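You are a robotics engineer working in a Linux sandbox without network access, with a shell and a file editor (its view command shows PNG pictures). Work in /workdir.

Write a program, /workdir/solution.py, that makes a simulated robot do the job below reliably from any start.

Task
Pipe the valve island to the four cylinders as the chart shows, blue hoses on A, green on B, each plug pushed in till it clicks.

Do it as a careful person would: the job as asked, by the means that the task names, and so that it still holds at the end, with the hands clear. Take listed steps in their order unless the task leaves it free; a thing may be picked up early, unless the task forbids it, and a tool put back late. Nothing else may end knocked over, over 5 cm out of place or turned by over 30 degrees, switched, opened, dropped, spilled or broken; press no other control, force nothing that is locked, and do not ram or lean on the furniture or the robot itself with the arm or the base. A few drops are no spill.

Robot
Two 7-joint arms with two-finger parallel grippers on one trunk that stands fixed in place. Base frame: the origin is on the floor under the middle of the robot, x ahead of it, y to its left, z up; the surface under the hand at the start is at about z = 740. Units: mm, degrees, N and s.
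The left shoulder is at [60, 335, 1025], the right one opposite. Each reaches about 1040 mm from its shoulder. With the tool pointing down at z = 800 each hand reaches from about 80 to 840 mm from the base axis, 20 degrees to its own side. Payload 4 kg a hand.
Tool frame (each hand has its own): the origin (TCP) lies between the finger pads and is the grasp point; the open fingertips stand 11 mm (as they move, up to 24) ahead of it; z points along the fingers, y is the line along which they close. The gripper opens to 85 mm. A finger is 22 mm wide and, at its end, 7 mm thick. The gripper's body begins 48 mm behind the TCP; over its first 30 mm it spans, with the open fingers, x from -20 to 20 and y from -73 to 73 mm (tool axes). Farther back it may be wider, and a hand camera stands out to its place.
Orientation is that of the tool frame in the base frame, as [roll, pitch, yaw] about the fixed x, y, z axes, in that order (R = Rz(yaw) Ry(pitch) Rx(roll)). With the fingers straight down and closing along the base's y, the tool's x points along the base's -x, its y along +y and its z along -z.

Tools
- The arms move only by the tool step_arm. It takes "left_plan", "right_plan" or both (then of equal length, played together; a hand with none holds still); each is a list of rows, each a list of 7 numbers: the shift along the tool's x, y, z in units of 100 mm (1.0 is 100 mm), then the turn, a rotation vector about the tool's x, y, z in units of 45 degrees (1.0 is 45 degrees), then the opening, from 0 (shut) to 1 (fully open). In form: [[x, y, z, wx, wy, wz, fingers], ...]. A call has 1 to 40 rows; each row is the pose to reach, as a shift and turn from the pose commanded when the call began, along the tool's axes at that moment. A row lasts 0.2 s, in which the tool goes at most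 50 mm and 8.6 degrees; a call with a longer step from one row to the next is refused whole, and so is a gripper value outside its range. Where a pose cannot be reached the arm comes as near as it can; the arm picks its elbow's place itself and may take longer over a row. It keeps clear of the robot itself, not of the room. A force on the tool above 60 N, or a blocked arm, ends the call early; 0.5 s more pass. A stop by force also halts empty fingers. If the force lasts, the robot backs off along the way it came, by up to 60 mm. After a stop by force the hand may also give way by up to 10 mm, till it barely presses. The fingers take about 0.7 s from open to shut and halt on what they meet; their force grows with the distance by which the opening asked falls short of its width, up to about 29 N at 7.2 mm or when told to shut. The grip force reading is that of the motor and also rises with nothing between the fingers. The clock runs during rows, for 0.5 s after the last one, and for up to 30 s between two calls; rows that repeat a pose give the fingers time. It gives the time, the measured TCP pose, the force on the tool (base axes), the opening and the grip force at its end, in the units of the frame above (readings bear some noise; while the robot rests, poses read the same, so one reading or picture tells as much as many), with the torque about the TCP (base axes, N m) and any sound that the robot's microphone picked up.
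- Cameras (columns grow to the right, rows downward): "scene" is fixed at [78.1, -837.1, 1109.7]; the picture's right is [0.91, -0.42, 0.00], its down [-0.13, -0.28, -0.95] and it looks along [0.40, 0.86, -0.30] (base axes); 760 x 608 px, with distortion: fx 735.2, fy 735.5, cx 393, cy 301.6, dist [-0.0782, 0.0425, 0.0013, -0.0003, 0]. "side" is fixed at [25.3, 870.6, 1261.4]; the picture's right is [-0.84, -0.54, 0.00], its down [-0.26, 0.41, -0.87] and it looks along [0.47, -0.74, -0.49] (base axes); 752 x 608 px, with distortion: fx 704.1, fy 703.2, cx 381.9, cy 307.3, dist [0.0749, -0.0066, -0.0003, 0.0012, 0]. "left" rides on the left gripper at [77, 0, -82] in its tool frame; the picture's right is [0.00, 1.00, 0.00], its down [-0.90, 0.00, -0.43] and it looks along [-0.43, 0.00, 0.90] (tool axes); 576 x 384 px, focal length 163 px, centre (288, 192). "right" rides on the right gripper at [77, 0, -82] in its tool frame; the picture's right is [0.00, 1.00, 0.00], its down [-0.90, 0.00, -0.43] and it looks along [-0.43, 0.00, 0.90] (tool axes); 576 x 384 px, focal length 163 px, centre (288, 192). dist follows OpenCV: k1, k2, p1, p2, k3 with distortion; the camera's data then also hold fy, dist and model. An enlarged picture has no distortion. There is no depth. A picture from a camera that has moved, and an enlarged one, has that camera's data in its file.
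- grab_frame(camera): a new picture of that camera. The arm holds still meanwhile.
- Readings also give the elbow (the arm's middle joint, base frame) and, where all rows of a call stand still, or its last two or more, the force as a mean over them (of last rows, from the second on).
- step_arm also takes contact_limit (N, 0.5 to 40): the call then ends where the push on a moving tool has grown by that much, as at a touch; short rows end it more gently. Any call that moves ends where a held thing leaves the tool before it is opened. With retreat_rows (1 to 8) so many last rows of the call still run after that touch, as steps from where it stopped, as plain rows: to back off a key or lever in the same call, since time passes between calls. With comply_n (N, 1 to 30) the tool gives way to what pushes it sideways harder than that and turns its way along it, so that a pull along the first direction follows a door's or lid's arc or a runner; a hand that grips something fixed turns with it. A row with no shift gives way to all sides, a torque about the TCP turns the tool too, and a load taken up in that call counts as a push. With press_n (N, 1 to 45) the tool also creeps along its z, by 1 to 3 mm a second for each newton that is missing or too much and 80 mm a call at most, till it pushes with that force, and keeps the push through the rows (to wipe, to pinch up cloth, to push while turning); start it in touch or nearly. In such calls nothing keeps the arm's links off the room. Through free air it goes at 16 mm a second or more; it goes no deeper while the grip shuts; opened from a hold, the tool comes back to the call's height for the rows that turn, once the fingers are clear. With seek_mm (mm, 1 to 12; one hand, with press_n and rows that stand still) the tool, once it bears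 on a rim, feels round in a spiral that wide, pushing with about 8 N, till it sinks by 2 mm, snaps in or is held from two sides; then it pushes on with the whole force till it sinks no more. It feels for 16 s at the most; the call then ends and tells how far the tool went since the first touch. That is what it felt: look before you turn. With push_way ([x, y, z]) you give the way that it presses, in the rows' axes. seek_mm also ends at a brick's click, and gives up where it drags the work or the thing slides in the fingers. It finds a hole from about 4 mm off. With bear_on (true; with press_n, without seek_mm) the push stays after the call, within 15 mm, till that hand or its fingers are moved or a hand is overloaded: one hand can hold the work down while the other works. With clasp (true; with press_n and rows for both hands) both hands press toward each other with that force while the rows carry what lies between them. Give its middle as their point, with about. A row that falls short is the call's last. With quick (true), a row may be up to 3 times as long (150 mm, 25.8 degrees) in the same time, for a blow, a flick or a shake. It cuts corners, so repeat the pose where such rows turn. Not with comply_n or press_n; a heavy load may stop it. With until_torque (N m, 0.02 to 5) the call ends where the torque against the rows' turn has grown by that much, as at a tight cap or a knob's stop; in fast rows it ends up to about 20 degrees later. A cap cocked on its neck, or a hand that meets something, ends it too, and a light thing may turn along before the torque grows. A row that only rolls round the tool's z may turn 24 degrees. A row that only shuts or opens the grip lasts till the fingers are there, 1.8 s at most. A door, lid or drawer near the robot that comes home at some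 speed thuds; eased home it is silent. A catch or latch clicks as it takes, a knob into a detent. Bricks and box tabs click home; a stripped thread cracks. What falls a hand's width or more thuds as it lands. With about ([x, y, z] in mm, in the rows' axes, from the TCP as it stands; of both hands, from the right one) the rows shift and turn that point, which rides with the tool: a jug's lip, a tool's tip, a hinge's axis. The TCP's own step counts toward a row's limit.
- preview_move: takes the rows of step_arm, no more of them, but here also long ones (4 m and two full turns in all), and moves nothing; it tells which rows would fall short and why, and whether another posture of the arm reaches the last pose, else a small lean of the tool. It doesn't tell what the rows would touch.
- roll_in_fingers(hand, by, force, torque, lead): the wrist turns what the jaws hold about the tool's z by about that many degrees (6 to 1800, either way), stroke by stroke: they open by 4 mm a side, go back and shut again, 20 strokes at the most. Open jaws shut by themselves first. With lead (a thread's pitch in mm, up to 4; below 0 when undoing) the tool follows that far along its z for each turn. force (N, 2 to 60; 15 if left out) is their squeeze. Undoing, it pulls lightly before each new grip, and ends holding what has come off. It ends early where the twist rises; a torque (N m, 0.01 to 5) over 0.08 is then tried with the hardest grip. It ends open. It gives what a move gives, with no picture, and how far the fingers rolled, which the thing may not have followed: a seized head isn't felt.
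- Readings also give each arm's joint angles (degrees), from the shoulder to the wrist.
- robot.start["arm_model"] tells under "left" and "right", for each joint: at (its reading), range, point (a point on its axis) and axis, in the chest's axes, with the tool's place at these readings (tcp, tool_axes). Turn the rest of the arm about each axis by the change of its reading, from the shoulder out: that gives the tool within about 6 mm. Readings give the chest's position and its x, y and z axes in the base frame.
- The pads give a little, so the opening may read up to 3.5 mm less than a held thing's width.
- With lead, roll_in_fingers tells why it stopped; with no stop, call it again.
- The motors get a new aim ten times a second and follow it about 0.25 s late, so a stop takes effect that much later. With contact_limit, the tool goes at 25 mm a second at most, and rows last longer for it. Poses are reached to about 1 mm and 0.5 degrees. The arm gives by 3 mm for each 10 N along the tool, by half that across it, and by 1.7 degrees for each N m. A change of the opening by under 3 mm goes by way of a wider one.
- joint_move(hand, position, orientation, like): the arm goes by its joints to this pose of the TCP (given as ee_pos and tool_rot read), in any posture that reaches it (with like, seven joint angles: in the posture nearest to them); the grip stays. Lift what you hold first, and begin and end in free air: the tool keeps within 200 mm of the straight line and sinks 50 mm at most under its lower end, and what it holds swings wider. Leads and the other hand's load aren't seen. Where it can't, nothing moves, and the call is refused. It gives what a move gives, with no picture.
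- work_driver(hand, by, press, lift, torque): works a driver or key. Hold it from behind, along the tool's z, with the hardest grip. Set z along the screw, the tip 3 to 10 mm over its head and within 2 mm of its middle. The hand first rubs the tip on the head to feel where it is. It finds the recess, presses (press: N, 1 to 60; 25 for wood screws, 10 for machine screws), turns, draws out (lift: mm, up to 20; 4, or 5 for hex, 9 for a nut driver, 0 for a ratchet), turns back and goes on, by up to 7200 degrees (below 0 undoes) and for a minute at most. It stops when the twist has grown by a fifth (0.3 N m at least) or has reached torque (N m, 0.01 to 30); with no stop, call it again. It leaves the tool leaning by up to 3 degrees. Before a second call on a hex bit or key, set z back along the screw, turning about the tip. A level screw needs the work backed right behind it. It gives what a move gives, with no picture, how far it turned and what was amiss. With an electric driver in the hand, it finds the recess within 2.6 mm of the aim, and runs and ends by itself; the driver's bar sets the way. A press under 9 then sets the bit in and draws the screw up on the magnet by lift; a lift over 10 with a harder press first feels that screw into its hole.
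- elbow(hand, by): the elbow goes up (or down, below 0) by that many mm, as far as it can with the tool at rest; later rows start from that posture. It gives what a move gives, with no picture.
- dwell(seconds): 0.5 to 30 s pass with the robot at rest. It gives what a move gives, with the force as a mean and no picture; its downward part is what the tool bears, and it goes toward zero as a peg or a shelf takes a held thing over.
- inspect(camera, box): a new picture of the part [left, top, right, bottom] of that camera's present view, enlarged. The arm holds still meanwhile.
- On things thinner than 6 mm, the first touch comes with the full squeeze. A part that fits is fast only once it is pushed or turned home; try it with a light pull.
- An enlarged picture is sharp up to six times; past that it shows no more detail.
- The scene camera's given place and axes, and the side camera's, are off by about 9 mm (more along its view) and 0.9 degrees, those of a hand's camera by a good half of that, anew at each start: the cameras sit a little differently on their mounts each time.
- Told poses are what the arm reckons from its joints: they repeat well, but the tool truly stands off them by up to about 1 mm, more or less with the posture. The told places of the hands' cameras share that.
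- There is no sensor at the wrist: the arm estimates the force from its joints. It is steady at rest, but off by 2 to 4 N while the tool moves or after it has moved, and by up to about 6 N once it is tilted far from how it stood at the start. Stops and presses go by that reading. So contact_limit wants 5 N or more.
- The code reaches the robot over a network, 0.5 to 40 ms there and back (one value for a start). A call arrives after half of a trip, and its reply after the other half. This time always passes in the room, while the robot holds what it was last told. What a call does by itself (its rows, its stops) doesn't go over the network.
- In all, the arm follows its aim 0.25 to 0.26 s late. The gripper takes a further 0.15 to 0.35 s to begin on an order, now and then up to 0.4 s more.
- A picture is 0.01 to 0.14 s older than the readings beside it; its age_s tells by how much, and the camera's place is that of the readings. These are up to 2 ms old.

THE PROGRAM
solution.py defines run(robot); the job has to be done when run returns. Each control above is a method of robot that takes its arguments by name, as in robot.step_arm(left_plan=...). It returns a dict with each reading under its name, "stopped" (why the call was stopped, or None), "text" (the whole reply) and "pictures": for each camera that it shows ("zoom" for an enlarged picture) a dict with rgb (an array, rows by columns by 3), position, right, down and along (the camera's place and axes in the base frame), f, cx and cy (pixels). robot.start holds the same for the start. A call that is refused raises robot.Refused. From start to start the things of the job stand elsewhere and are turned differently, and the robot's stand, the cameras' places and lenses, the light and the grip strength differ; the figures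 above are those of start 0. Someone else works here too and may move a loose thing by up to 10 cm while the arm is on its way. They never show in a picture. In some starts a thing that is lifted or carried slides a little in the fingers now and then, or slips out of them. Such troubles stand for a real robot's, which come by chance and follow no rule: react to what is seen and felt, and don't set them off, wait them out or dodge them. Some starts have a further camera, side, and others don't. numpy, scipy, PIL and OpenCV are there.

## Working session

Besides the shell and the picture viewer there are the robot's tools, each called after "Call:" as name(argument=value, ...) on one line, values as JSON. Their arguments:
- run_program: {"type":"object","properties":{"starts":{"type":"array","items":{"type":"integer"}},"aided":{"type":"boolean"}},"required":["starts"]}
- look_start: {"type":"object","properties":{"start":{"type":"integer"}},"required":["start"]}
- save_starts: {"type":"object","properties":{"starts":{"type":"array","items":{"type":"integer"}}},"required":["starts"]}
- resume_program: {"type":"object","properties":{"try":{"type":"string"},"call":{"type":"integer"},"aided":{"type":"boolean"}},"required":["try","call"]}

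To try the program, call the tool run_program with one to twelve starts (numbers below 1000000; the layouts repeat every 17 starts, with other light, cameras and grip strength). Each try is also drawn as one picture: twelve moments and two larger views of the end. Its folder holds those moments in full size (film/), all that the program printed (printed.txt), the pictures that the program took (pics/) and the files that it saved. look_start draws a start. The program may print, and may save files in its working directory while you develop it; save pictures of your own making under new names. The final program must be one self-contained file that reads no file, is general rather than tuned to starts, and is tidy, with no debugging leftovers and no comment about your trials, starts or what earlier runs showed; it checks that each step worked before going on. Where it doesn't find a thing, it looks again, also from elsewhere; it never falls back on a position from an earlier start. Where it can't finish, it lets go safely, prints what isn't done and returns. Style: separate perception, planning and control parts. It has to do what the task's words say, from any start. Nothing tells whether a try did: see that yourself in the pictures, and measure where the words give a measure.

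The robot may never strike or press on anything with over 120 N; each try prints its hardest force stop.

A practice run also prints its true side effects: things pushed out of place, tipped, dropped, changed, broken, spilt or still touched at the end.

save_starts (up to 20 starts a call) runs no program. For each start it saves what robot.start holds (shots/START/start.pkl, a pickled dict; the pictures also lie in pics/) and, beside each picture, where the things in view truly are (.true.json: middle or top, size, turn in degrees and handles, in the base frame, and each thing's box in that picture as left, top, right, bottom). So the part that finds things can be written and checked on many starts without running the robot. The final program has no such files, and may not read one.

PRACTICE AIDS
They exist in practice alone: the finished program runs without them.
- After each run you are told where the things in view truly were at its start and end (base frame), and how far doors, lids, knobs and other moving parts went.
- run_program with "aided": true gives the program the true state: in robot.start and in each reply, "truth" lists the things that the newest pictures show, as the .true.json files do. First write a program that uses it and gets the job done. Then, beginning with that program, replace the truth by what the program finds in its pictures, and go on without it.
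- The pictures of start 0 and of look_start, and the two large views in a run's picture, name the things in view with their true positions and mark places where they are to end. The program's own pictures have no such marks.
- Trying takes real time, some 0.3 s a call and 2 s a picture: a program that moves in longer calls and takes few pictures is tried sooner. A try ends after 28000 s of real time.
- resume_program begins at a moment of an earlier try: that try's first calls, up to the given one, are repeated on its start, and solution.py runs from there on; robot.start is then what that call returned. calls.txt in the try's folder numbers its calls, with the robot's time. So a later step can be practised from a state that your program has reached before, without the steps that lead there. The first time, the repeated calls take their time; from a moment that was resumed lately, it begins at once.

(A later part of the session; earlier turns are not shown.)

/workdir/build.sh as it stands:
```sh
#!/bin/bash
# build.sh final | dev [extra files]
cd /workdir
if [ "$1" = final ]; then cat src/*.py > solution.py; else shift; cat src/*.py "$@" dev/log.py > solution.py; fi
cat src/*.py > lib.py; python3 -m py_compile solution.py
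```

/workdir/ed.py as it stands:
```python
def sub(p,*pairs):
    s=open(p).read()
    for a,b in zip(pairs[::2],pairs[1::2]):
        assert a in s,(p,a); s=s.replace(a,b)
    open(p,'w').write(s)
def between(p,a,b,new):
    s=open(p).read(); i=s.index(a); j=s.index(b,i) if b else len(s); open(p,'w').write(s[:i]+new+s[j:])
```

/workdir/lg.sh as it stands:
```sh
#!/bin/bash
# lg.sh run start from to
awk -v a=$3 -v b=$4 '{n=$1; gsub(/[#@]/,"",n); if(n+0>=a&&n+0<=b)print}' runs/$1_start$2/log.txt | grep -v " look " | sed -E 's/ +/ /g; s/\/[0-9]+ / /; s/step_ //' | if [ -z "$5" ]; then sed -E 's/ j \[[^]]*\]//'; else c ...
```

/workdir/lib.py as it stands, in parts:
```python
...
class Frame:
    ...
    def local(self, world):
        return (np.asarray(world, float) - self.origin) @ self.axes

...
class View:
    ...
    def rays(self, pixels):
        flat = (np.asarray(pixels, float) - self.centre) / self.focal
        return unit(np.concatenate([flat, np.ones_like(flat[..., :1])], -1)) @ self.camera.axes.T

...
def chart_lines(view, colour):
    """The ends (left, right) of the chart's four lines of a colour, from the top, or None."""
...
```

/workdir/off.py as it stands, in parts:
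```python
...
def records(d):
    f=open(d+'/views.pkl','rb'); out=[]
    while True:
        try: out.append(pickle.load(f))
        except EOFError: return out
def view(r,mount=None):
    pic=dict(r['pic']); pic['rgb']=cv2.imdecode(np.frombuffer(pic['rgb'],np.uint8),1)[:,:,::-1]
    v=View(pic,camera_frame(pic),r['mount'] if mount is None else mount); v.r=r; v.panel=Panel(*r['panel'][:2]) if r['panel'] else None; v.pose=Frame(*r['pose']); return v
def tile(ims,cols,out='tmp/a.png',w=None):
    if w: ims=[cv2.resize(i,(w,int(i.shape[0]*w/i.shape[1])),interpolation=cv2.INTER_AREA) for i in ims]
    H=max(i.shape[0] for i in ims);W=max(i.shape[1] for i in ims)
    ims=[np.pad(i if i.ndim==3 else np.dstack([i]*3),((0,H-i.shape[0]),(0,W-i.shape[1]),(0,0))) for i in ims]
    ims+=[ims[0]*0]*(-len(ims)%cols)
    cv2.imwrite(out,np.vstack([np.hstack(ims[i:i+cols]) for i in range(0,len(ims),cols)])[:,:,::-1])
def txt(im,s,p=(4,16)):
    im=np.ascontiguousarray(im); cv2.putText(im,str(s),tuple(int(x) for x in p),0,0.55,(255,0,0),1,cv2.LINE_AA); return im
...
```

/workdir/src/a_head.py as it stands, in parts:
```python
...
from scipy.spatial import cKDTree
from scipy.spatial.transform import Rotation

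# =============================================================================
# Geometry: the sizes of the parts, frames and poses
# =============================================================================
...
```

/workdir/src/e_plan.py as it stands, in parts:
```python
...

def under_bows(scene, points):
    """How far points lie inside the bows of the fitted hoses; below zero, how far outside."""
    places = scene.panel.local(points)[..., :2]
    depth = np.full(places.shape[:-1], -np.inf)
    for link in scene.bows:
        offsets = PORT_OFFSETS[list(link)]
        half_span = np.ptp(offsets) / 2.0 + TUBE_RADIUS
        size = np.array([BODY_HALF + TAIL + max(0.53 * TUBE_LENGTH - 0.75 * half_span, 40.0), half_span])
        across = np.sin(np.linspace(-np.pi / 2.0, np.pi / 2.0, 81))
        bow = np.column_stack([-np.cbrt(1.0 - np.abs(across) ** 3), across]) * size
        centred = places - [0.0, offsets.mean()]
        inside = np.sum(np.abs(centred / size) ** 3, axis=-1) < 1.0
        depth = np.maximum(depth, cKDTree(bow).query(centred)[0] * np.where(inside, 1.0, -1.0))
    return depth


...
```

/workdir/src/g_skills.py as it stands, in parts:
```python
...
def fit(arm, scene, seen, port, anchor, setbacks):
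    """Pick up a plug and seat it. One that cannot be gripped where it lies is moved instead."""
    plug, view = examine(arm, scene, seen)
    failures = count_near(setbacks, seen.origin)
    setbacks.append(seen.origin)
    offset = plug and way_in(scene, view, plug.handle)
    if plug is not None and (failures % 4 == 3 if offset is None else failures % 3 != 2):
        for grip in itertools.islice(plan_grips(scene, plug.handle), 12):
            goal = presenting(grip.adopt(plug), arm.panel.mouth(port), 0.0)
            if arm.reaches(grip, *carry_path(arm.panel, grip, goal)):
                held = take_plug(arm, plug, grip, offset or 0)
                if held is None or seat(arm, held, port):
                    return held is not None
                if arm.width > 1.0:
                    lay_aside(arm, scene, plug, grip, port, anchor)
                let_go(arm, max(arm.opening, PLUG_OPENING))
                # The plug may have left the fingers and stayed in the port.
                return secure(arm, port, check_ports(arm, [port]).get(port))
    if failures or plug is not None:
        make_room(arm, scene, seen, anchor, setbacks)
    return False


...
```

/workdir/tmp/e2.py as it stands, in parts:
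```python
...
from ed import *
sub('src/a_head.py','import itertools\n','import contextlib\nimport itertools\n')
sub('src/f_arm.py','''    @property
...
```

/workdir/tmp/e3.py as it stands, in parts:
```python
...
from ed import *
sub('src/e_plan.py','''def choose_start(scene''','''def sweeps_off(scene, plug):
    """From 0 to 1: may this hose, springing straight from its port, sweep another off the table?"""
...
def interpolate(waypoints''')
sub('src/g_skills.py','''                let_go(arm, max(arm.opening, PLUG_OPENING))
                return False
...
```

View /workdir/tmp/a.png

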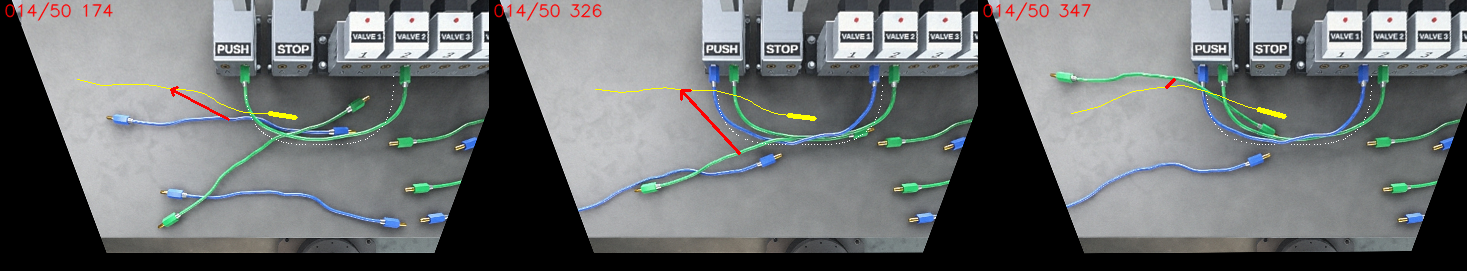

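```bash
cd /workdir; ./build.sh final; awk 'length>120{print FILENAME":"FNR": "length}' src/*.py; python3 - <<'E'
import ast,re,collections
s=open('solution.py').read(); t=ast.parse(s)
c=collections.Counter(re.findall(r'\w+',s))
for n in ast.walk(t):
    if isinstance(n,(ast.FunctionDef,ast.ClassDef)) and c[n.name]<2: print('unused',n.name)
    if isinstance(n,ast.Name) and isinstance(n.ctx,ast.Store) and c[n.id]<2: print('unused',n.id)
    if isinstance(n,ast.FunctionDef):
        used={m.id for m in ast.walk(n) if isinstance(m,ast.Name) and isinstance(m.ctx,ast.Load)}
        for a in [a.arg for a in n.args.args]+[m.id for m in ast.walk(n) if isinstance(m,ast.Name) and isinstance(m.ctx,ast.Store)]:
            if a not in used and a not in('self','_'): print('unused in',n.name,a)
L=s.split('\n')
for i,l in enumerate(L):
    if (l.startswith(('def ','class ','@','# ----')) or (l.startswith('# ====') and L[i+2].startswith('# ===='))) and not L[i-1].startswith('@'):
        k=0
        while L[i-1-k]=='': k+=1
        if k!=2: print(i+1,k,l[:50])
print(repr(s[-30:]))
E
cat src/b_view.py
```

```text
20 1 # ================================================
163 1 class View:
230 1 def brass_spots(view):
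325 1 def chart_lines(view, colour):
393 1 @dataclass(eq=False)
588 1 def trace_tube(view, plug, others, table_z):
720 4 # ================================================
1274 1 def look_down(arm, thing):
'finally:\n        job.finish()\n'
# =============================================================================
# Perception
# =============================================================================

class View:
    """A hand camera's picture, its pose and its maps of the colours that matter."""

    def __init__(self, picture, told, mount):
        self.rgb = np.asarray(picture["rgb"])
        self.focal = float(picture["f"])
        self.centre = np.array([picture["cx"], picture["cy"]], float) - 0.5
        self.told = told
        self.camera = mounted(self.told, mount)
        self.tints = tint_maps(self.rgb)

    def project(self, points):
        local = self.camera.local(points)
        return self.centre + self.focal * local[..., :2] / np.maximum(local[..., 2:], 1.0)

    def rays(self, pixels):
        flat = (np.asarray(pixels, float) - self.centre) / self.focal
        return unit(np.concatenate([flat, np.ones_like(flat[..., :1])], -1)) @ self.camera.axes.T

    def at_height(self, pixels, z):
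        rays = self.rays(pixels)
        return self.camera.origin + rays * (z - self.camera.origin[2]) / np.minimum(rays[..., 2:], -0.02)

    def shows(self, points, margin=0.0):
        pixels = self.project(points)
        size = np.array(self.rgb.shape[1::-1])
        return np.all((pixels >= margin) & (pixels <= size - 1 - margin), axis=-1)

    def tint_at(self, name, points):
        return sample(self.tints[name], self.project(points))


def camera_frame(picture):
    axes = np.column_stack([picture[key] for key in ("right", "down", "along")])
    return Frame(np.array(picture["position"], float), Rotation.from_matrix(axes).as_matrix())


def mounted(told, mount):
    """A camera's true frame, from its told one and the error of its mount."""
    return Frame(told.world(mount[3:]), told.axes @ from_rotvec(mount[:3]))


def sample(image, pixels):
    return ndimage.map_coordinates(image, [pixels[..., 1], pixels[..., 0]], order=1)


def tint_maps(rgb):
    """How strongly each pixel is blue, green or brass, once the cast is taken out."""
    image = cv2.GaussianBlur(rgb.astype(np.float32), (0, 0), 0.7)
    grey = image.mean(axis=2)
    usable = (grey > 35) & (image.max(axis=2) < 235)
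    if usable.sum() > 1000:
        cast = np.median(image[usable] / grey[usable][:, None], axis=0)
        burnt = ramp(image.min(axis=2), 200.0, 240.0)[..., None]
        image = image / (cast + (1.0 - cast) * burnt)
    red, green, blue = np.moveaxis(image, 2, 0)
    scale = image.max(axis=2) + 25.0
    cool = np.maximum(np.maximum(green, blue) - red, 0.0)
    bluish = ramp((blue - green) / (cool + 5.0), -0.15, 0.1)
    return {"blue": cool / scale * bluish,
            "green": cool / scale * (1.0 - bluish),
            "brass": np.maximum(np.minimum(red, 1.25 * green) - blue, 0.0) / scale,
            "grey": grey}


# ---- The panel and the cameras' mounts ---------------------------------------

def brass_spots(view):
    """The pixels at the middles of the brass patches."""
    mask = cv2.dilate((view.tints["brass"] > 0.13).astype(np.uint8), np.ones((3, 3)))
    _, _, stats, centres = cv2.connectedComponentsWithStats(mask)
    largest = 1 + np.argsort(-stats[1:, 4])[:70]
    return centres[largest[stats[largest, 4] >= 20]]


def find_panel(view, table_z):
    """The panel, roughly, from a view of most of the row of brass rings, or None."""
    spots = view.at_height(brass_spots(view), table_z + PORT_HEIGHT)
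    if len(spots) < 10:
        return None
    tree = cKDTree(spots)
    spans = PORT_OFFSETS[:, None] - PORT_OFFSETS
    best, best_score = None, 9.5
    for left, right in itertools.permutations(spots, 2):
        span = distance(left, right)
        if span < 200.0 or left[1] - right[1] < 0.7 * span:
            continue
        for i, j in np.argwhere(np.abs(spans / span - 1.0) < 0.1):
            ports = left + np.outer(PORT_OFFSETS - PORT_OFFSETS[i], left - right) / spans[i, j]
            score = np.sum(1.0 - ramp(tree.query(ports)[0], 2.0, 7.0))
            if score > best_score:
                best, best_score = ports, score
    if best is None:
        return None
    return Panel(best.mean(axis=0) - PORT_HEIGHT * UP, attitude(heading_of(best[0] - best[-1]) - 90.0))


def sight_rings(view, panel):
    """(view, port, pixel) for the rings in a view, with the panel known to 2 cm."""
    spots = brass_spots(view)
    if len(spots) < 3:
        return []
    ticks = np.arange(-24.0, 25.0, 2.0)
    shifts = grid(ticks, ticks[3:-3], ticks).reshape(-1, 3) @ panel.axes.T
    mouths = panel.mouths + shifts[:, None]
    misses = cKDTree(spots).query(view.project(mouths))[0] * view.camera.local(mouths)[..., 2] / view.focal
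    scores = (1.0 - ramp(np.abs(misses), 0.0, 5.0)).sum(axis=1) - 0.02 * np.linalg.norm(shifts, axis=1)
    aligned = Panel(panel.origin + shifts[np.argmax(scores)], panel.axes)
    rings = {port: find_ring(view, aligned, port, 5.0) for port in range(len(PORT_OFFSETS))}
    return [(view, port, view.project(ring)) for port, ring in rings.items() if ring is not None]


def find_ring(view, panel, port, reach, likeness=0.8):
    """Where a port's brass ring lies on the face, within reach of its place, or None."""
    step, border = 0.25, 9.0
    mouth = panel.mouth(port)
    if not view.shows(mouth.world(grid(0, [-8, 8], [-8, 8]))).all():
        return None
    ticks = np.arange(-border, border + step / 2, step)
    radius = np.hypot(*np.meshgrid(ticks, ticks))
    ring = ((radius > RING_RADII[0]) & (radius < RING_RADII[1])).astype(np.float32)
    ticks = np.arange(-border - reach, border + reach + step / 2, step)
    patch = ramp(view.tint_at("brass", mouth.world(grid(0, ticks, ticks))), 0.03, 0.3)
    match = cv2.matchTemplate(patch.astype(np.float32), cv2.GaussianBlur(ring, (0, 0), 1.5),
                              cv2.TM_CCOEFF_NORMED)
    i, j = np.unravel_index(np.argmax(match), match.shape)
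    if match[i, j] < likeness or min(i, j) == 0 or max(i, j) == len(match) - 1:
        return None
    peak = np.array([i + peak_offset(match[i - 1:i + 2, j]), j + peak_offset(match[i, j - 1:j + 2])])
    return mouth.world([0.0, *(peak * step - reach)])


def peak_offset(three):
    before, at, after = three
    return 0.5 * (after - before) / np.maximum(2.0 * at - before - after, 1e-9)


def adjust(panel, mount, sightings, table_z):
    """Fit the panel and a camera's mount to sightings of the rings.

    Gives both, and the miss in mm that nine sightings in ten stay under.
    """
    def placed(x):
        return Panel(x[:3], attitude(x[3]))

    def misses(x):
        mouths, turn = placed(x).mouths, from_rotvec(x[4:7])
        found = []
        for view, port, pixel in sightings:
            local = (view.told.local(mouths[port]) - x[7:]) @ turn
            found.append((local[:2] / local[2] - (pixel - view.centre) / view.focal) * 180.0)
        return np.concatenate(found)

    def residuals(x):
        return np.r_[misses(x) / 0.4, (x[2] - table_z) / 0.3, x[4:7] / 0.4, x[7:] / [4.0, 4.0, 8.0]]

    x = least_squares(residuals, np.r_[panel.origin, panel.heading, mount], loss="soft_l1", f_scale=2.0).x
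    return placed(x), x[4:], float(np.percentile(np.abs(misses(x)), 90))
```

```bash
cd /workdir; python3 - <<'E'
from ed import *
import glob,re
sub('src/g_skills.py','''    if plug is not None and (failures % 4 == 3 if offset is None else failures % 3 != 2):
''','''    if plug is not None and worth_gripping(offset is None, failures):
''')
sub('src/e_plan.py','''def under_bows(scene''','''def worth_gripping(hindered, failures):
    """A free plug is gripped and a hindered one shifted, but after failures the other way gets a turn."""
    return failures % 4 == 3 if hindered else failures % 3 != 2


def under_bows(scene''')
sub('src/a_head.py','import Rotation\n\n#','import Rotation\n\n\n#')
F=sorted(glob.glob('src/*.py'))
for f in F:
    s=open(f).read().strip('\n')
    s=re.sub(r'^(# ---- .*?) -+$',lambda m:(m[1]+' ').ljust(79,'-'),s,flags=re.M)
    open(f,'w').write(s+('\n' if f==F[-1] else '\n\n\n'))
E
./build.sh dev; cp -r src /tmp/src_016
```

```text
(no output)
```

Call:
run_program(starts=[53,55,56,62,63,65,57,67,60,51,64,59], aided=true)

```text
start 53: the program ran to its end; ended at 905 s after 633 calls; force stops 0; side effects: none; picture: runs/016_start53/film.png
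truly, at the start (base frame, mm): blue air hose middle [450.0, 245.0, 743.0]; blue hose plug middle [420.0, 429.0, 747.0], turned 6.0 degrees; blue hose plug middle [456.0, 58.0, 747.0], turned 6.0 degrees; green air hose middle [408.0, 125.0, 743.0]; green hose plug middle [396.0, 311.0, 747.0], turned 0.0 degrees; green hose plug middle [395.0, -62.0, 747.0], turned 0.0 degrees; blue air hose middle [616.0, 267.0, 743.0]; blue hose plug middle [596.0, 453.0, 747.0], turned 0.0 degrees; blue hose plug middle [626.0, 79.0, 747.0], turned 7.0 degrees; green air hose middle [603.0, 229.0, 745.0]; green hose plug middle [669.0, 405.0, 747.0], turned -34.0 degrees; green hose plug middle [571.0, 45.0, 747.0], turned 6.0 degrees; blue air hose middle [426.0, -137.0, 745.0]; blue hose plug middle [385.0, 46.0, 747.0], turned 11.0 degrees; blue hose plug middle [448.0, -323.0, 747.0], turned 12.0 degrees; green air hose middle [495.0, -259.0, 743.0]
truly, at the end (base frame, mm): blue air hose middle [527.0, 144.0, 771.0]; blue hose plug middle [626.0, 194.0, 786.0], turned -91.0 degrees; blue hose plug middle [626.0, 95.0, 786.0], turned 90.0 degrees; green air hose middle [527.0, 116.0, 773.0]; green hose plug middle [626.0, 163.0, 786.0], turned -91.0 degrees; green hose plug middle [626.0, 65.0, 786.0], turned 90.0 degrees; blue air hose middle [550.0, 158.0, 771.0]; blue hose plug middle [625.0, 280.0, 786.0], turned -90.0 degrees; blue hose plug middle [626.0, 36.0, 786.0], turned 89.0 degrees; green air hose middle [550.0, 130.0, 774.0]; green hose plug middle [626.0, 250.0, 786.0], turned -89.0 degrees; green hose plug middle [626.0, 5.0, 786.0], turned 90.0 degrees; blue air hose middle [528.0, -132.0, 771.0]; blue hose plug middle [626.0, -85.0, 786.0], turned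 -89.0 degrees; blue hose plug middle [626.0, -183.0, 786.0], turned 91.0 degrees; green air hose middle [528.0, -163.0, 768.0]

start 55: the program ran to its end; ended at 795 s after 544 calls; force stops 0; side effects: none; picture: runs/016_start55/film.png
truly, at the start (base frame, mm): blue air hose middle [394.0, 332.0, 743.0]; blue hose plug middle [399.0, 519.0, 747.0], turned -6.0 degrees; blue hose plug middle [365.0, 148.0, 747.0], turned -5.0 degrees; green air hose middle [348.0, 246.0, 743.0]; green hose plug middle [349.0, 430.0, 747.0], turned 1.0 degrees; green hose plug middle [297.0, 69.0, 747.0], turned -16.0 degrees; blue air hose middle [443.0, 249.0, 743.0]; blue hose plug middle [439.0, 436.0, 747.0], turned -3.0 degrees; blue hose plug middle [422.0, 63.0, 747.0], turned -3.0 degrees; green air hose middle [524.0, 276.0, 743.0]; green hose plug middle [523.0, 463.0, 747.0], turned -4.0 degrees; green hose plug middle [500.0, 90.0, 747.0], turned -4.0 degrees; blue air hose middle [384.0, -120.0, 743.0]; blue hose plug middle [376.0, 67.0, 747.0], turned -1.0 degrees; blue hose plug middle [368.0, -306.0, 747.0], turned -1.0 degrees; green air hose middle [501.0, -247.0, 745.0]
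truly, at the end (base frame, mm): blue air hose middle [427.0, 196.0, 770.0]; blue hose plug middle [526.0, 243.0, 786.0], turned -90.0 degrees; blue hose plug middle [526.0, 145.0, 786.0], turned 89.0 degrees; green air hose middle [426.0, 166.0, 772.0]; green hose plug middle [526.0, 213.0, 786.0], turned -90.0 degrees; green hose plug middle [526.0, 115.0, 786.0], turned 91.0 degrees; blue air hose middle [450.0, 207.0, 773.0]; blue hose plug middle [526.0, 330.0, 786.0], turned -90.0 degrees; blue hose plug middle [526.0, 85.0, 786.0], turned 91.0 degrees; green air hose middle [450.0, 177.0, 771.0]; green hose plug middle [526.0, 300.0, 786.0], turned -88.0 degrees; green hose plug middle [526.0, 55.0, 786.0], turned 90.0 degrees; blue air hose middle [428.0, -83.0, 770.0]; blue hose plug middle [526.0, -35.0, 786.0], turned -91.0 degrees; blue hose plug middle [526.0, -133.0, 786.0], turned 90.0 degrees; green air hose middle [430.0, -115.0, 767.0]

start 56: the program ran to its end; ended at 954 s after 639 calls; force stops 0; side effects: none; picture: runs/016_start56/film.png
truly, at the start (base frame, mm): blue air hose middle [480.0, 157.0, 743.0]; blue hose plug middle [465.0, 344.0, 747.0], turned 1.0 degrees; blue hose plug middle [470.0, -29.0, 747.0], turned 1.0 degrees; green air hose middle [548.0, 219.0, 743.0]; green hose plug middle [557.0, 402.0, 747.0], turned 0.0 degrees; green hose plug middle [485.0, 46.0, 747.0], turned -21.0 degrees; blue air hose middle [588.0, 153.0, 745.0]; blue hose plug middle [547.0, 331.0, 747.0], turned 20.0 degrees; blue hose plug middle [567.0, -30.0, 747.0], turned -9.0 degrees; green air hose middle [660.0, 219.0, 743.0]; green hose plug middle [660.0, 406.0, 747.0], turned -4.0 degrees; green hose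 plug middle [636.0, 33.0, 747.0], turned -4.0 degrees; blue air hose middle [502.0, -224.0, 743.0]; blue hose plug middle [518.0, -38.0, 747.0], turned -9.0 degrees; blue hose plug middle [462.0, -407.0, 747.0], turned -9.0 degrees; green air hose middle [546.0, -290.0, 743.0]
truly, at the end (base frame, mm): blue air hose middle [577.0, 95.0, 772.0]; blue hose plug middle [676.0, 143.0, 786.0], turned -90.0 degrees; blue hose plug middle [676.0, 45.0, 786.0], turned 90.0 degrees; green air hose middle [577.0, 67.0, 770.0]; green hose plug middle [676.0, 114.0, 786.0], turned -91.0 degrees; green hose plug middle [676.0, 15.0, 786.0], turned 90.0 degrees; blue air hose middle [599.0, 107.0, 773.0]; blue hose plug middle [676.0, 230.0, 786.0], turned -90.0 degrees; blue hose plug middle [675.0, -15.0, 786.0], turned 90.0 degrees; green air hose middle [600.0, 78.0, 771.0]; green hose plug middle [676.0, 200.0, 786.0], turned -90.0 degrees; green hose plug middle [675.0, -44.0, 786.0], turned 89.0 degrees; blue air hose middle [577.0, -185.0, 768.0]; blue hose plug middle [676.0, -135.0, 786.0], turned -90.0 degrees; blue hose plug middle [676.0, -233.0, 786.0], turned 91.0 degrees; green air hose middle [578.0, -213.0, 766.0]

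start 62: the program ran to its end; ended at 820 s after 586 calls; force stops 0; side effects: none; picture: runs/016_start62/film.png
truly, at the start (base frame, mm): blue air hose middle [434.0, 325.0, 745.0]; blue hose plug middle [400.0, 509.0, 747.0], turned -1.0 degrees; blue hose plug middle [468.0, 139.0, 747.0], turned 15.0 degrees; green air hose middle [317.0, 277.0, 743.0]; green hose plug middle [265.0, 457.0, 747.0], turned 12.0 degrees; green hose plug middle [345.0, 93.0, 747.0], turned 13.0 degrees; blue air hose middle [389.0, 303.0, 743.0]; blue hose plug middle [363.0, 488.0, 747.0], turned 4.0 degrees; blue hose plug middle [392.0, 116.0, 747.0], turned 5.0 degrees; green air hose middle [452.0, 261.0, 743.0]; green hose plug middle [488.0, 444.0, 747.0], turned -24.0 degrees; green hose plug middle [430.0, 74.0, 747.0], turned 2.0 degrees; blue air hose middle [291.0, -177.0, 745.0]; blue hose plug middle [218.0, -11.0, 747.0], turned 28.0 degrees; blue hose plug middle [292.0, -358.0, 747.0], turned -6.0 degrees; green air hose middle [274.0, -83.0, 743.0]
truly, at the end (base frame, mm): blue air hose middle [396.0, 208.0, 776.0]; blue hose plug middle [476.0, 330.0, 786.0], turned 93.0 degrees; blue hose plug middle [476.0, 85.0, 786.0], turned 93.0 degrees; green air hose middle [376.0, 166.0, 776.0]; green hose plug middle [476.0, 213.0, 786.0], turned -90.0 degrees; green hose plug middle [476.0, 115.0, 786.0], turned 91.0 degrees; blue air hose middle [377.0, 194.0, 775.0]; blue hose plug middle [476.0, 244.0, 786.0], turned -92.0 degrees; blue hose plug middle [476.0, 145.0, 786.0], turned 91.0 degrees; green air hose middle [400.0, 181.0, 771.0]; green hose plug middle [476.0, 300.0, 786.0], turned -89.0 degrees; green hose plug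 middle [476.0, 56.0, 786.0], turned 89.0 degrees; blue air hose middle [378.0, -83.0, 770.0]; blue hose plug middle [476.0, -35.0, 786.0], turned -91.0 degrees; blue hose plug middle [476.0, -133.0, 786.0], turned 90.0 degrees; green air hose middle [378.0, -110.0, 771.0]

start 63: the program ran to its end; ended at 874 s after 598 calls; force stops 0; side effects: none; picture: runs/016_start63/film.png
truly, at the start (base frame, mm): blue air hose middle [423.0, 202.0, 743.0]; blue hose plug middle [400.0, 388.0, 747.0], turned 3.0 degrees; blue hose plug middle [422.0, 15.0, 747.0], turned 3.0 degrees; green air hose middle [616.0, 164.0, 743.0]; green hose plug middle [596.0, 351.0, 747.0], turned -1.0 degrees; green hose plug middle [617.0, -23.0, 747.0], turned 1.0 degrees; blue air hose middle [520.0, 255.0, 743.0]; blue hose plug middle [521.0, 442.0, 747.0], turned -4.0 degrees; blue hose plug middle [495.0, 70.0, 747.0], turned -4.0 degrees; green air hose middle [624.0, 243.0, 745.0]; green hose plug middle [619.0, 430.0, 747.0], turned -1.0 degrees; green hose plug middle [594.0, 60.0, 747.0], turned -8.0 degrees; blue air hose middle [457.0, -231.0, 743.0]; blue hose plug middle [433.0, -46.0, 747.0], turned 4.0 degrees; blue hose plug middle [458.0, -418.0, 747.0], turned 4.0 degrees; green air hose middle [529.0, -249.0, 743.0]
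truly, at the end (base frame, mm): blue air hose middle [526.0, 191.0, 773.0]; blue hose plug middle [626.0, 243.0, 786.0], turned -91.0 degrees; blue hose plug middle [626.0, 145.0, 786.0], turned 90.0 degrees; green air hose middle [528.0, 176.0, 774.0]; green hose plug middle [626.0, 213.0, 786.0], turned -91.0 degrees; green hose plug middle [626.0, 115.0, 786.0], turned 91.0 degrees; blue air hose middle [551.0, 200.0, 771.0]; blue hose plug middle [626.0, 330.0, 786.0], turned -89.0 degrees; blue hose plug middle [626.0, 85.0, 786.0], turned 90.0 degrees; green air hose middle [549.0, 184.0, 775.0]; green hose plug middle [626.0, 300.0, 786.0], turned -89.0 degrees; green hose plug middle [626.0, 56.0, 786.0], turned 87.0 degrees; blue air hose middle [527.0, -83.0, 772.0]; blue hose plug middle [626.0, -35.0, 786.0], turned -90.0 degrees; blue hose plug middle [626.0, -133.0, 786.0], turned 90.0 degrees; green air hose middle [528.0, -113.0, 768.0]

start 65: the program ran to its end; ended at 1306 s after 1393 calls; force stops 0; side effects: none; picture: runs/016_start65/film.png
truly, at the start (base frame, mm): blue air hose middle [461.0, 94.0, 743.0]; blue hose plug middle [452.0, 281.0, 747.0], turned -1.0 degrees; blue hose plug middle [446.0, -92.0, 747.0], turned 0.0 degrees; green air hose middle [538.0, 147.0, 743.0]; green hose plug middle [548.0, 334.0, 747.0], turned -7.0 degrees; green hose plug middle [504.0, -37.0, 747.0], turned -6.0 degrees; blue air hose middle [598.0, 172.0, 743.0]; blue hose plug middle [590.0, 359.0, 747.0], turned -1.0 degrees; blue hose plug middle [582.0, -14.0, 747.0], turned -1.0 degrees; green air hose middle [669.0, 151.0, 743.0]; green hose plug middle [685.0, 337.0, 747.0], turned -9.0 degrees; green hose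 plug middle [628.0, -32.0, 747.0], turned -9.0 degrees; blue air hose middle [517.0, -292.0, 743.0]; blue hose plug middle [499.0, -106.0, 747.0], turned 2.0 degrees; blue hose plug middle [511.0, -479.0, 747.0], turned 2.0 degrees; green air hose middle [474.0, -169.0, 748.0]
truly, at the end (base frame, mm): blue air hose middle [576.0, 93.0, 776.0]; blue hose plug middle [675.0, 143.0, 786.0], turned -91.0 degrees; blue hose plug middle [676.0, 45.0, 786.0], turned 91.0 degrees; green air hose middle [580.0, 68.0, 786.0]; green hose plug middle [665.0, 115.0, 782.0], turned -101.0 degrees; green hose plug middle [675.0, 15.0, 786.0], turned 91.0 degrees; blue air hose middle [600.0, 108.0, 771.0]; blue hose plug middle [676.0, 230.0, 786.0], turned -90.0 degrees; blue hose plug middle [676.0, -15.0, 786.0], turned 90.0 degrees; green air hose middle [600.0, 79.0, 769.0]; green hose plug middle [676.0, 200.0, 786.0], turned -89.0 degrees; green hose plug middle [676.0, -44.0, 786.0], turned 89.0 degrees; blue air hose middle [577.0, -182.0, 771.0]; blue hose plug middle [676.0, -134.0, 786.0], turned -92.0 degrees; blue hose plug middle [676.0, -232.0, 786.0], turned 89.0 degrees; green air hose middle [592.0, -183.0, 790.0]
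DEV CRASH   if not self.note(self.robot.step_arm(**plan, **options)):
                     ~~~~~~~~~~~~~~~~~~~^^^^^^^^^^^^^^^^^^^
  File "solution.py", line 1682, in g
    if r.get('t',0)>_TMAX: raise TimeoutError('dev limit')
                           ^^^^^^^^^^^^^^^^^^^^^^^^^^^^^^^
TimeoutError: dev limit

start 57: the program ran to its end; ended at 959 s after 655 calls; force stops 0; side effects: none; picture: runs/016_start57/film.png
truly, at the start (base frame, mm): blue air hose middle [284.0, 124.0, 743.0]; blue hose plug middle [270.0, 311.0, 747.0], turned 1.0 degrees; blue hose plug middle [274.0, -62.0, 747.0], turned 1.0 degrees; green air hose middle [342.0, 132.0, 743.0]; green hose plug middle [312.0, 316.0, 747.0], turned 5.0 degrees; green hose plug middle [348.0, -55.0, 747.0], turned 6.0 degrees; blue air hose middle [396.0, 123.0, 743.0]; blue hose plug middle [384.0, 309.0, 747.0], turned 0.0 degrees; blue hose plug middle [384.0, -64.0, 747.0], turned 0.0 degrees; green air hose middle [461.0, 114.0, 743.0]; green hose plug middle [443.0, 301.0, 747.0], turned 2.0 degrees; green hose plug middle [454.0, -72.0, 747.0], turned 2.0 degrees; blue air hose middle [309.0, -368.0, 745.0]; blue hose plug middle [361.0, -190.0, 747.0], turned -34.0 degrees; blue hose plug middle [283.0, -555.0, 747.0], turned -1.0 degrees; green air hose middle [305.0, -309.0, 745.0]
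truly, at the end (base frame, mm): blue air hose middle [377.0, 44.0, 773.0]; blue hose plug middle [476.0, 93.0, 786.0], turned -89.0 degrees; blue hose plug middle [476.0, -5.0, 786.0], turned 91.0 degrees; green air hose middle [377.0, 15.0, 771.0]; green hose plug middle [476.0, 63.0, 786.0], turned -89.0 degrees; green hose plug middle [476.0, -35.0, 786.0], turned 91.0 degrees; blue air hose middle [400.0, 56.0, 774.0]; blue hose plug middle [476.0, 180.0, 786.0], turned -89.0 degrees; blue hose plug middle [476.0, -65.0, 786.0], turned 90.0 degrees; green air hose middle [401.0, 28.0, 771.0]; green hose plug middle [476.0, 150.0, 786.0], turned -90.0 degrees; green hose plug middle [476.0, -95.0, 786.0], turned 89.0 degrees; blue air hose middle [376.0, -234.0, 775.0]; blue hose plug middle [476.0, -185.0, 786.0], turned -90.0 degrees; blue hose plug middle [476.0, -283.0, 786.0], turned 90.0 degrees; green air hose middle [399.0, -278.0, 774.0]

start 67: the program ran to its end; ended at 1002 s after 672 calls; force stops 0; side effects: none; picture: runs/016_start67/film.png
truly, at the start (base frame, mm): blue air hose middle [374.0, 238.0, 743.0]; blue hose plug middle [387.0, 424.0, 747.0], turned -8.0 degrees; blue hose plug middle [338.0, 54.0, 747.0], turned -8.0 degrees; green air hose middle [572.0, 360.0, 747.0]; green hose plug middle [561.0, 546.0, 747.0], turned 5.0 degrees; green hose plug middle [540.0, 177.0, 748.0], turned -2.0 degrees; blue air hose middle [512.0, 327.0, 743.0]; blue hose plug middle [512.0, 514.0, 747.0], turned -4.0 degrees; blue hose plug middle [488.0, 142.0, 747.0], turned -4.0 degrees; green air hose middle [567.0, 259.0, 743.0]; green hose plug middle [543.0, 443.0, 747.0], turned -3.0 degrees; green hose plug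 middle [565.0, 73.0, 747.0], turned -1.0 degrees; blue air hose middle [383.0, -197.0, 743.0]; blue hose plug middle [345.0, -14.0, 747.0], turned 8.0 degrees; blue hose plug middle [398.0, -383.0, 747.0], turned 8.0 degrees; green air hose middle [427.0, -173.0, 743.0]
truly, at the end (base frame, mm): blue air hose middle [476.0, 194.0, 773.0]; blue hose plug middle [575.0, 243.0, 786.0], turned -90.0 degrees; blue hose plug middle [576.0, 145.0, 786.0], turned 90.0 degrees; green air hose middle [499.0, 180.0, 776.0]; green hose plug middle [575.0, 300.0, 786.0], turned 88.0 degrees; green hose plug middle [576.0, 56.0, 786.0], turned -90.0 degrees; blue air hose middle [499.0, 203.0, 774.0]; blue hose plug middle [576.0, 330.0, 786.0], turned -89.0 degrees; blue hose plug middle [575.0, 86.0, 786.0], turned 89.0 degrees; green air hose middle [480.0, 169.0, 767.0]; green hose plug middle [576.0, 213.0, 786.0], turned 91.0 degrees; green hose plug middle [576.0, 115.0, 786.0], turned -90.0 degrees; blue air hose middle [477.0, -83.0, 771.0]; blue hose plug middle [576.0, -35.0, 786.0], turned -90.0 degrees; blue hose plug middle [576.0, -133.0, 786.0], turned 90.0 degrees; green air hose middle [477.0, -113.0, 769.0]

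start 60: the program ran to its end; ended at 840 s after 572 calls; force stops 0; side effects: none; picture: runs/016_start60/film.png
truly, at the start (base frame, mm): blue air hose middle [444.0, 383.0, 743.0]; blue hose plug middle [451.0, 568.0, 747.0], turned 1.0 degrees; blue hose plug middle [411.0, 200.0, 747.0], turned -1.0 degrees; green air hose middle [466.0, 312.0, 745.0]; green hose plug middle [412.0, 485.0, 747.0], turned 22.0 degrees; green hose plug middle [443.0, 134.0, 747.0], turned -14.0 degrees; blue air hose middle [574.0, 372.0, 747.0]; blue hose plug middle [566.0, 560.0, 747.0], turned -1.0 degrees; blue hose plug middle [568.0, 183.0, 747.0], turned 7.0 degrees; green air hose middle [553.0, 312.0, 743.0]; green hose plug middle [536.0, 499.0, 747.0], turned -5.0 degrees; green hose plug middle [565.0, 125.0, 747.0], turned 8.0 degrees; blue air hose middle [458.0, -202.0, 743.0]; blue hose plug middle [427.0, -18.0, 747.0], turned 6.0 degrees; blue hose plug middle [466.0, -389.0, 747.0], turned 6.0 degrees; green air hose middle [389.0, -127.0, 743.0]
truly, at the end (base frame, mm): blue air hose middle [477.0, 244.0, 772.0]; blue hose plug middle [576.0, 293.0, 786.0], turned -90.0 degrees; blue hose plug middle [576.0, 195.0, 786.0], turned 91.0 degrees; green air hose middle [478.0, 219.0, 770.0]; green hose plug middle [576.0, 263.0, 786.0], turned -90.0 degrees; green hose plug middle [576.0, 165.0, 786.0], turned 91.0 degrees; blue air hose middle [501.0, 256.0, 771.0]; blue hose plug middle [576.0, 380.0, 786.0], turned -90.0 degrees; blue hose plug middle [576.0, 135.0, 786.0], turned 90.0 degrees; green air hose middle [499.0, 227.0, 773.0]; green hose plug middle [576.0, 350.0, 786.0], turned -88.0 degrees; green hose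 plug middle [576.0, 106.0, 786.0], turned 88.0 degrees; blue air hose middle [477.0, -33.0, 772.0]; blue hose plug middle [576.0, 15.0, 786.0], turned -91.0 degrees; blue hose plug middle [576.0, -83.0, 786.0], turned 90.0 degrees; green air hose middle [476.0, -62.0, 774.0]

start 51: the program ran to its end; ended at 836 s after 582 calls; force stops 0; side effects: none; picture: runs/016_start51/film.png
truly, at the start (base frame, mm): blue air hose middle [398.0, 330.0, 743.0]; blue hose plug middle [399.0, 514.0, 747.0], turned 3.0 degrees; blue hose plug middle [346.0, 153.0, 747.0], turned -14.0 degrees; green air hose middle [389.0, 310.0, 745.0]; green hose plug middle [334.0, 488.0, 747.0], turned 16.0 degrees; green hose plug middle [411.0, 125.0, 747.0], turned 8.0 degrees; blue air hose middle [448.0, 266.0, 743.0]; blue hose plug middle [436.0, 452.0, 747.0], turned 0.0 degrees; blue hose plug middle [436.0, 80.0, 747.0], turned 0.0 degrees; green air hose middle [519.0, 251.0, 743.0]; green hose plug middle [541.0, 436.0, 747.0], turned -18.0 degrees; green hose plug middle [483.0, 67.0, 747.0], turned -10.0 degrees; blue air hose middle [318.0, -58.0, 743.0]; blue hose plug middle [289.0, 126.0, 747.0], turned 3.0 degrees; blue hose plug middle [326.0, -245.0, 747.0], turned 6.0 degrees; green air hose middle [371.0, -147.0, 743.0]
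truly, at the end (base frame, mm): blue air hose middle [426.0, 194.0, 776.0]; blue hose plug middle [526.0, 243.0, 786.0], turned -90.0 degrees; blue hose plug middle [526.0, 145.0, 786.0], turned 90.0 degrees; green air hose middle [428.0, 167.0, 772.0]; green hose plug middle [526.0, 213.0, 786.0], turned -89.0 degrees; green hose plug middle [526.0, 115.0, 786.0], turned 91.0 degrees; blue air hose middle [450.0, 207.0, 772.0]; blue hose plug middle [526.0, 330.0, 786.0], turned -90.0 degrees; blue hose plug middle [526.0, 85.0, 786.0], turned 90.0 degrees; green air hose middle [450.0, 178.0, 769.0]; green hose plug middle [526.0, 299.0, 786.0], turned -88.0 degrees; green hose plug middle [526.0, 56.0, 786.0], turned 88.0 degrees; blue air hose middle [427.0, -84.0, 772.0]; blue hose plug middle [526.0, -35.0, 786.0], turned -91.0 degrees; blue hose plug middle [526.0, -133.0, 786.0], turned 90.0 degrees; green air hose middle [427.0, -114.0, 770.0]

start 64: the program ran to its end; ended at 153 s after 122 calls; force stops 0; side effects: none; picture: runs/016_start64/film.png
truly, at the start (base frame, mm): blue air hose middle [420.0, 168.0, 743.0]; blue hose plug middle [402.0, 353.0, 747.0], turned 2.0 degrees; blue hose plug middle [414.0, -19.0, 747.0], turned 2.0 degrees; green air hose middle [501.0, 161.0, 743.0]; green hose plug middle [477.0, 346.0, 747.0], turned 4.0 degrees; green hose plug middle [502.0, -26.0, 747.0], turned 4.0 degrees; blue air hose middle [548.0, 166.0, 743.0]; blue hose plug middle [536.0, 353.0, 747.0], turned 0.0 degrees; blue hose plug middle [536.0, -20.0, 747.0], turned 0.0 degrees; green air hose middle [602.0, 165.0, 743.0]; green hose plug middle [584.0, 351.0, 747.0], turned 2.0 degrees; green hose plug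 middle [596.0, -22.0, 747.0], turned 2.0 degrees; blue air hose middle [433.0, -298.0, 743.0]; blue hose plug middle [437.0, -111.0, 747.0], turned -5.0 degrees; blue hose plug middle [406.0, -483.0, 747.0], turned -5.0 degrees; green air hose middle [566.0, -366.0, 745.0]
truly, at the end (base frame, mm): blue air hose middle [420.0, 168.0, 743.0]; blue hose plug middle [402.0, 353.0, 747.0], turned 2.0 degrees; blue hose plug middle [414.0, -19.0, 747.0], turned 2.0 degrees; green air hose middle [501.0, 161.0, 743.0]; green hose plug middle [477.0, 346.0, 747.0], turned 4.0 degrees; green hose plug middle [502.0, -26.0, 747.0], turned 4.0 degrees; blue air hose middle [548.0, 166.0, 743.0]; blue hose plug middle [536.0, 353.0, 747.0], turned 0.0 degrees; blue hose plug middle [536.0, -20.0, 747.0], turned 0.0 degrees; green air hose middle [602.0, 165.0, 743.0]; green hose plug middle [584.0, 351.0, 747.0], turned 2.0 degrees; green hose plug middle [596.0, -22.0, 747.0], turned 2.0 degrees; blue air hose middle [433.0, -298.0, 743.0]; blue hose plug middle [437.0, -111.0, 747.0], turned -5.0 degrees; blue hose plug middle [406.0, -483.0, 747.0], turned -5.0 degrees; green air hose middle [566.0, -366.0, 745.0]
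Not done: no hose is fitted, as the chart could not be read.

start 59: the program ran to its end; ended at 811 s after 575 calls; force stops 0; side effects: none; picture: runs/016_start59/film.png
truly, at the start (base frame, mm): blue air hose middle [330.0, 256.0, 743.0]; blue hose plug middle [292.0, 439.0, 747.0], turned 8.0 degrees; blue hose plug middle [343.0, 69.0, 747.0], turned 8.0 degrees; green air hose middle [446.0, 339.0, 743.0]; green hose plug middle [452.0, 526.0, 747.0], turned -6.0 degrees; green hose plug middle [415.0, 155.0, 747.0], turned -6.0 degrees; blue air hose middle [524.0, 306.0, 743.0]; blue hose plug middle [518.0, 493.0, 747.0], turned -2.0 degrees; blue hose plug middle [506.0, 120.0, 747.0], turned -2.0 degrees; green air hose middle [478.0, 265.0, 743.0]; green hose plug middle [462.0, 452.0, 747.0], turned 2.0 degrees; green hose plug middle [468.0, 78.0, 747.0], turned 1.0 degrees; blue air hose middle [350.0, -219.0, 743.0]; blue hose plug middle [354.0, -32.0, 747.0], turned -5.0 degrees; blue hose plug middle [322.0, -403.0, 747.0], turned -5.0 degrees; green air hose middle [409.0, -153.0, 743.0]
truly, at the end (base frame, mm): blue air hose middle [427.0, 195.0, 775.0]; blue hose plug middle [526.0, 243.0, 786.0], turned -91.0 degrees; blue hose plug middle [526.0, 145.0, 786.0], turned 90.0 degrees; green air hose middle [427.0, 165.0, 777.0]; green hose plug middle [526.0, 213.0, 786.0], turned 90.0 degrees; green hose plug middle [526.0, 115.0, 786.0], turned -90.0 degrees; blue air hose middle [451.0, 207.0, 773.0]; blue hose plug middle [526.0, 330.0, 786.0], turned -90.0 degrees; blue hose plug middle [526.0, 85.0, 786.0], turned 91.0 degrees; green air hose middle [450.0, 178.0, 774.0]; green hose plug middle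 [526.0, 300.0, 786.0], turned -90.0 degrees; green hose plug middle [526.0, 55.0, 786.0], turned 90.0 degrees; blue air hose middle [427.0, -84.0, 772.0]; blue hose plug middle [526.0, -35.0, 786.0], turned -90.0 degrees; blue hose plug middle [526.0, -133.0, 786.0], turned 90.0 degrees; green air hose middle [428.0, -114.0, 769.0]
```

```bash
cd /workdir; python3 sum.py 016 | cut -c1-700; python3 - <<'E'
from off import *
R=[r for r in records('runs/016_start64') if r['who']=='read_chart']
print([r['n'] for r in R]); v=view(R[0]); v2=view(R[1])
tile([v.rgb,np.dstack([0*v.tints['blue'],v.tints['green']>.22,v.tints['blue']>.22]).astype(np.uint8)*255,v2.rgb],3)
E
```

```text
016_start51 t836 [r10] 7 1 [i24] 6 [i6] 0 5 3 [i12] 4 2 [r-15] 9 15 [r-10] shiftT@354 shiftT@375 shiftT@396 [i6] 11 13 [i36] 8 14 10 12 OK6
016_start53 t905 shiftT@83 7 [i36] 1 [i18] 6 [i30] 0 4 2 [i12] 5 3 [r-15] 9 [i24] 15 8 [i36] 14 11 13 10 STOP#540 no-push_home@546 FAIL12@569 12 OK6
016_start55 t795 [r15] 7 [i6] 1 6 [i12] 0 4 [i36] 2 5 3 shiftT@302 [i36] 9 15 [i-6r-10] 8 14 [p-8] 11 [i12] 13 10 12 OK6
016_start56 t954 [r10] 7 [i6] 1 6 0 shiftT@189 5 3 4 2 shiftT@322 [r-15] 9 [i24] 15 shiftT@396 no-take@410 no-take_plug@410 [r-10p-8] STOP#432 8 shiftT@461 shiftT@483 14 11 [i6] 13 10 12 OK6
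016_start57 t959 [r20] 7 [i18] 1 [i12] 6 0 5 3 4 2 [r25] 8 J#321 [i18] 14 no-examine@364 no-plan_shift@376 no-examine@388 no-plan_shift@388 no-examine@400 no-plan_shift@400 no-examine@412 no-plan_shift@412 10 no-take@456 shiftF@456 no-take@468 shiftF@468 shiftT@481 [i42] 12 9 15 shiftT@578 [r-10] 11 13 OK6
016_start59 t811 [r20] 6 [i18] 0 [r20] 7 [r-15] 1 shiftT@192 5 3 4 2 [r-10] 9 [i12] FAIL15@354 15 [i-12] 8 14 11 13 10 12 OK6
016_start60 t840 [r25] 7 1 shiftT@135 6 no-take@179 shiftF@179 [p-7] shiftT@195 0 5 3 [i30] 4 2 [r-15] 9 15 8 [i36] 14 10 12 11 13 OK6
016_start62 t820 7 [i6r-15] 1 [r25] 6 [i36] FAIL0@165 0 [i36] 4 2 5 3 9 [i24] 15 8 14 10 12 11 no-free_ends@514 shiftT@535 13 OK6
016_start63 t874 [i-6r15] 7 [r-20] 1 shiftT@143 [r10] 5 3 6 0 4 2 [i-12r-15] 9 shiftT@355 no-take@374 shiftF@374 shiftT@386 15 8 [i24] 14 11 13 10 12 OK6
016_start64 t153 no-match_words@64 no-read_chart@88 J#97 no-read_chart@113 STOP#115 BAD [('b', -1), ('g', -1)]
016_start65 t1299 7 [i6] 1 [i30] 6 0 5 SOUND#196 3 4 2 [r-25] 9 15 8 14 10 12 no-choose_start@441 no-plan_shift@465 J#475 no-examine@488 no-choose_start@491 J#501 no-examine@514 shiftF@514 no-examine@517 shiftF@517 no-examine@520 shiftF@520 no-choose_start@523 no-plan_shift@535 J#545 no-plan_shift@555 no-take_plug@573 no-choose_start@576 J#586 no-examine@599 shiftF@599 no-plan_shift@599 no-choose_start@602 no-plan_shift@614 no-choose_start@635 no-plan_shift@659 J#669 TimeoutError: dev limit
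016_start67 t1002 shiftF@77 [r25] shiftT@92 [r10] shiftT@116 6 no-find_tube@154 shiftF@154 no-take@162 shiftF@162 shiftT@177 0 no-take@223 shiftF@223 [i6] shiftT@236 [i30] STOP#259 7 [i18] 1 5 STOP#333 FAIL3@333 3 4 2 8 [i30] 14 9 15 11 13 10 12 OK6
[61, 64, 79, 82, 85, 88, 104, 107, 110, 113]
```

View /workdir/tmp/a.png

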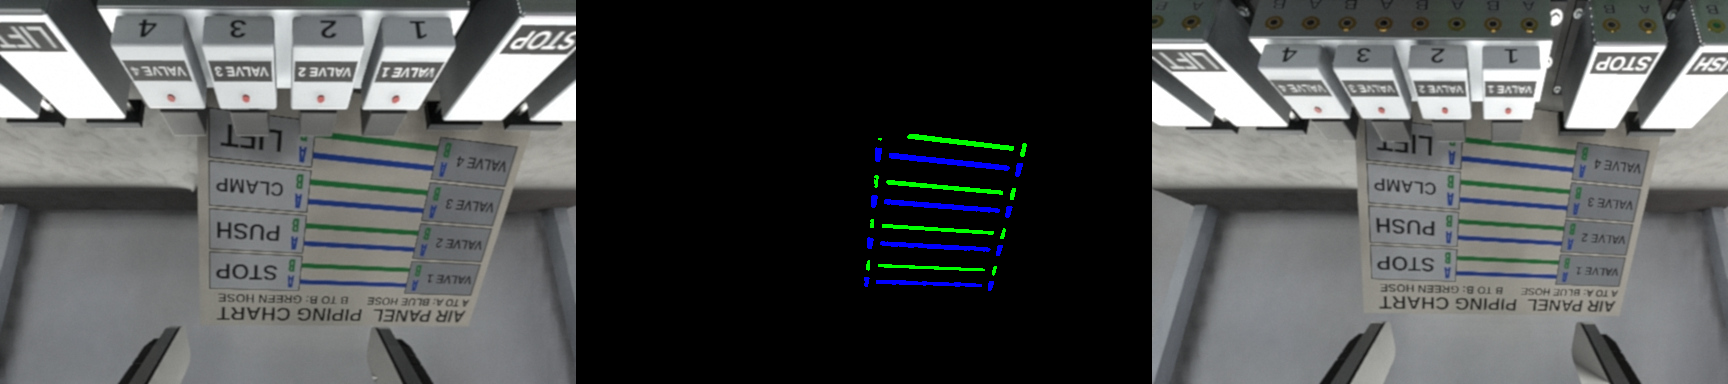

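```bash
cd /workdir; python3 - <<'E'
from off import *
for d in ('016_start64','014_start43'):
    R=[r for r in records('runs/'+d) if r['who']=='read_chart']; V=[view(r) for r in R]
    V=[(v,chart_lines(v,'blue')) for v in V]; V=[x for x in V if x[1] is not None]
    print(d,[v.panel.local(v.camera.origin) for v,_ in V][:5],V[0][0].panel.origin)
    for row in (0,3):
        for e in (0,1):
            A=0;b=0
            for v,l in V:
                r=v.rays(l[row,e]); M=np.eye(3)-np.outer(r,r); A=A+M; b=b+M@v.camera.origin
            print(row,e,v.panel.local(np.linalg.solve(A,b)),end=' | ')
    print(); T=R[0]['truth']; T=T['things'] if isinstance(T,dict) else T
    print([t for t in T if 'hose' not in t['name']])
ims=[]
for d in sorted(glob.glob('runs/016_*'))+['runs/014_start%d'%s for s in (35,37,41,44)]+['runs/013_start32']:
    ims.append(txt(view([r for r in records(d) if r['who']=='read_chart'][0]).rgb,int(d.split('start')[1])%17,(10,370)))
tile(ims,6,w=300)
E
./lg.sh 016 64 57 61 j;./lg.sh 016 64 113 116 j
```

```text
016_start64 [array([-130.7,    3.4,  267.9]), array([-159.6,   73.5,  291.8]), array([-160. ,   73.6,  291.2]), array([-147.6,  -56.9,  214.4]), array([-187.1,    2.4,  278.6])] [634.9 -59.5 740.1]
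0 0 [243.5 175.8 207.7] | 0 1 [221.2  22.1 207. ] | 3 0 [171.1 192.5  65.7] | 3 1 [146.3  34.6  65.6] | 
[]
014_start43 [array([-116.7,    1.5,  268.3]), array([-145.8,   71.8,  291.8])] [584.3  90.  740.4]
0 0 [264.4 202.4 207.5] | 0 1 [257.7  46.9 204.4] | 3 0 [188.5 215.7  67.1] | 3 1 [168.1  57.3  65.2] | 
[]
 #57 l t94 [624.7 171.9 899.4] [-180 10 -180] F [1.4 1.1 1.2] g 85.20 j [ -14 57 -70 79 -118 -74 -57] 
 #60 l t96 [ 623.6 -59.9 1020.9] [-180 52 180] F [-1. 0.4 1.8] g 85.20 j [ 20 46 -56 86 -85 -71 -102] 
@113 read_chart None 
 #115 r t148 [ 532.5 -96.8 1061.4] [-180 -1 178] F [ 0.9 -1.6 -1.3] g 85.20 j [ -2 47 -72 59 -137 -100 -56] stopped in row 14 (right hand): the arm was blocked (hand on the other arm)
```

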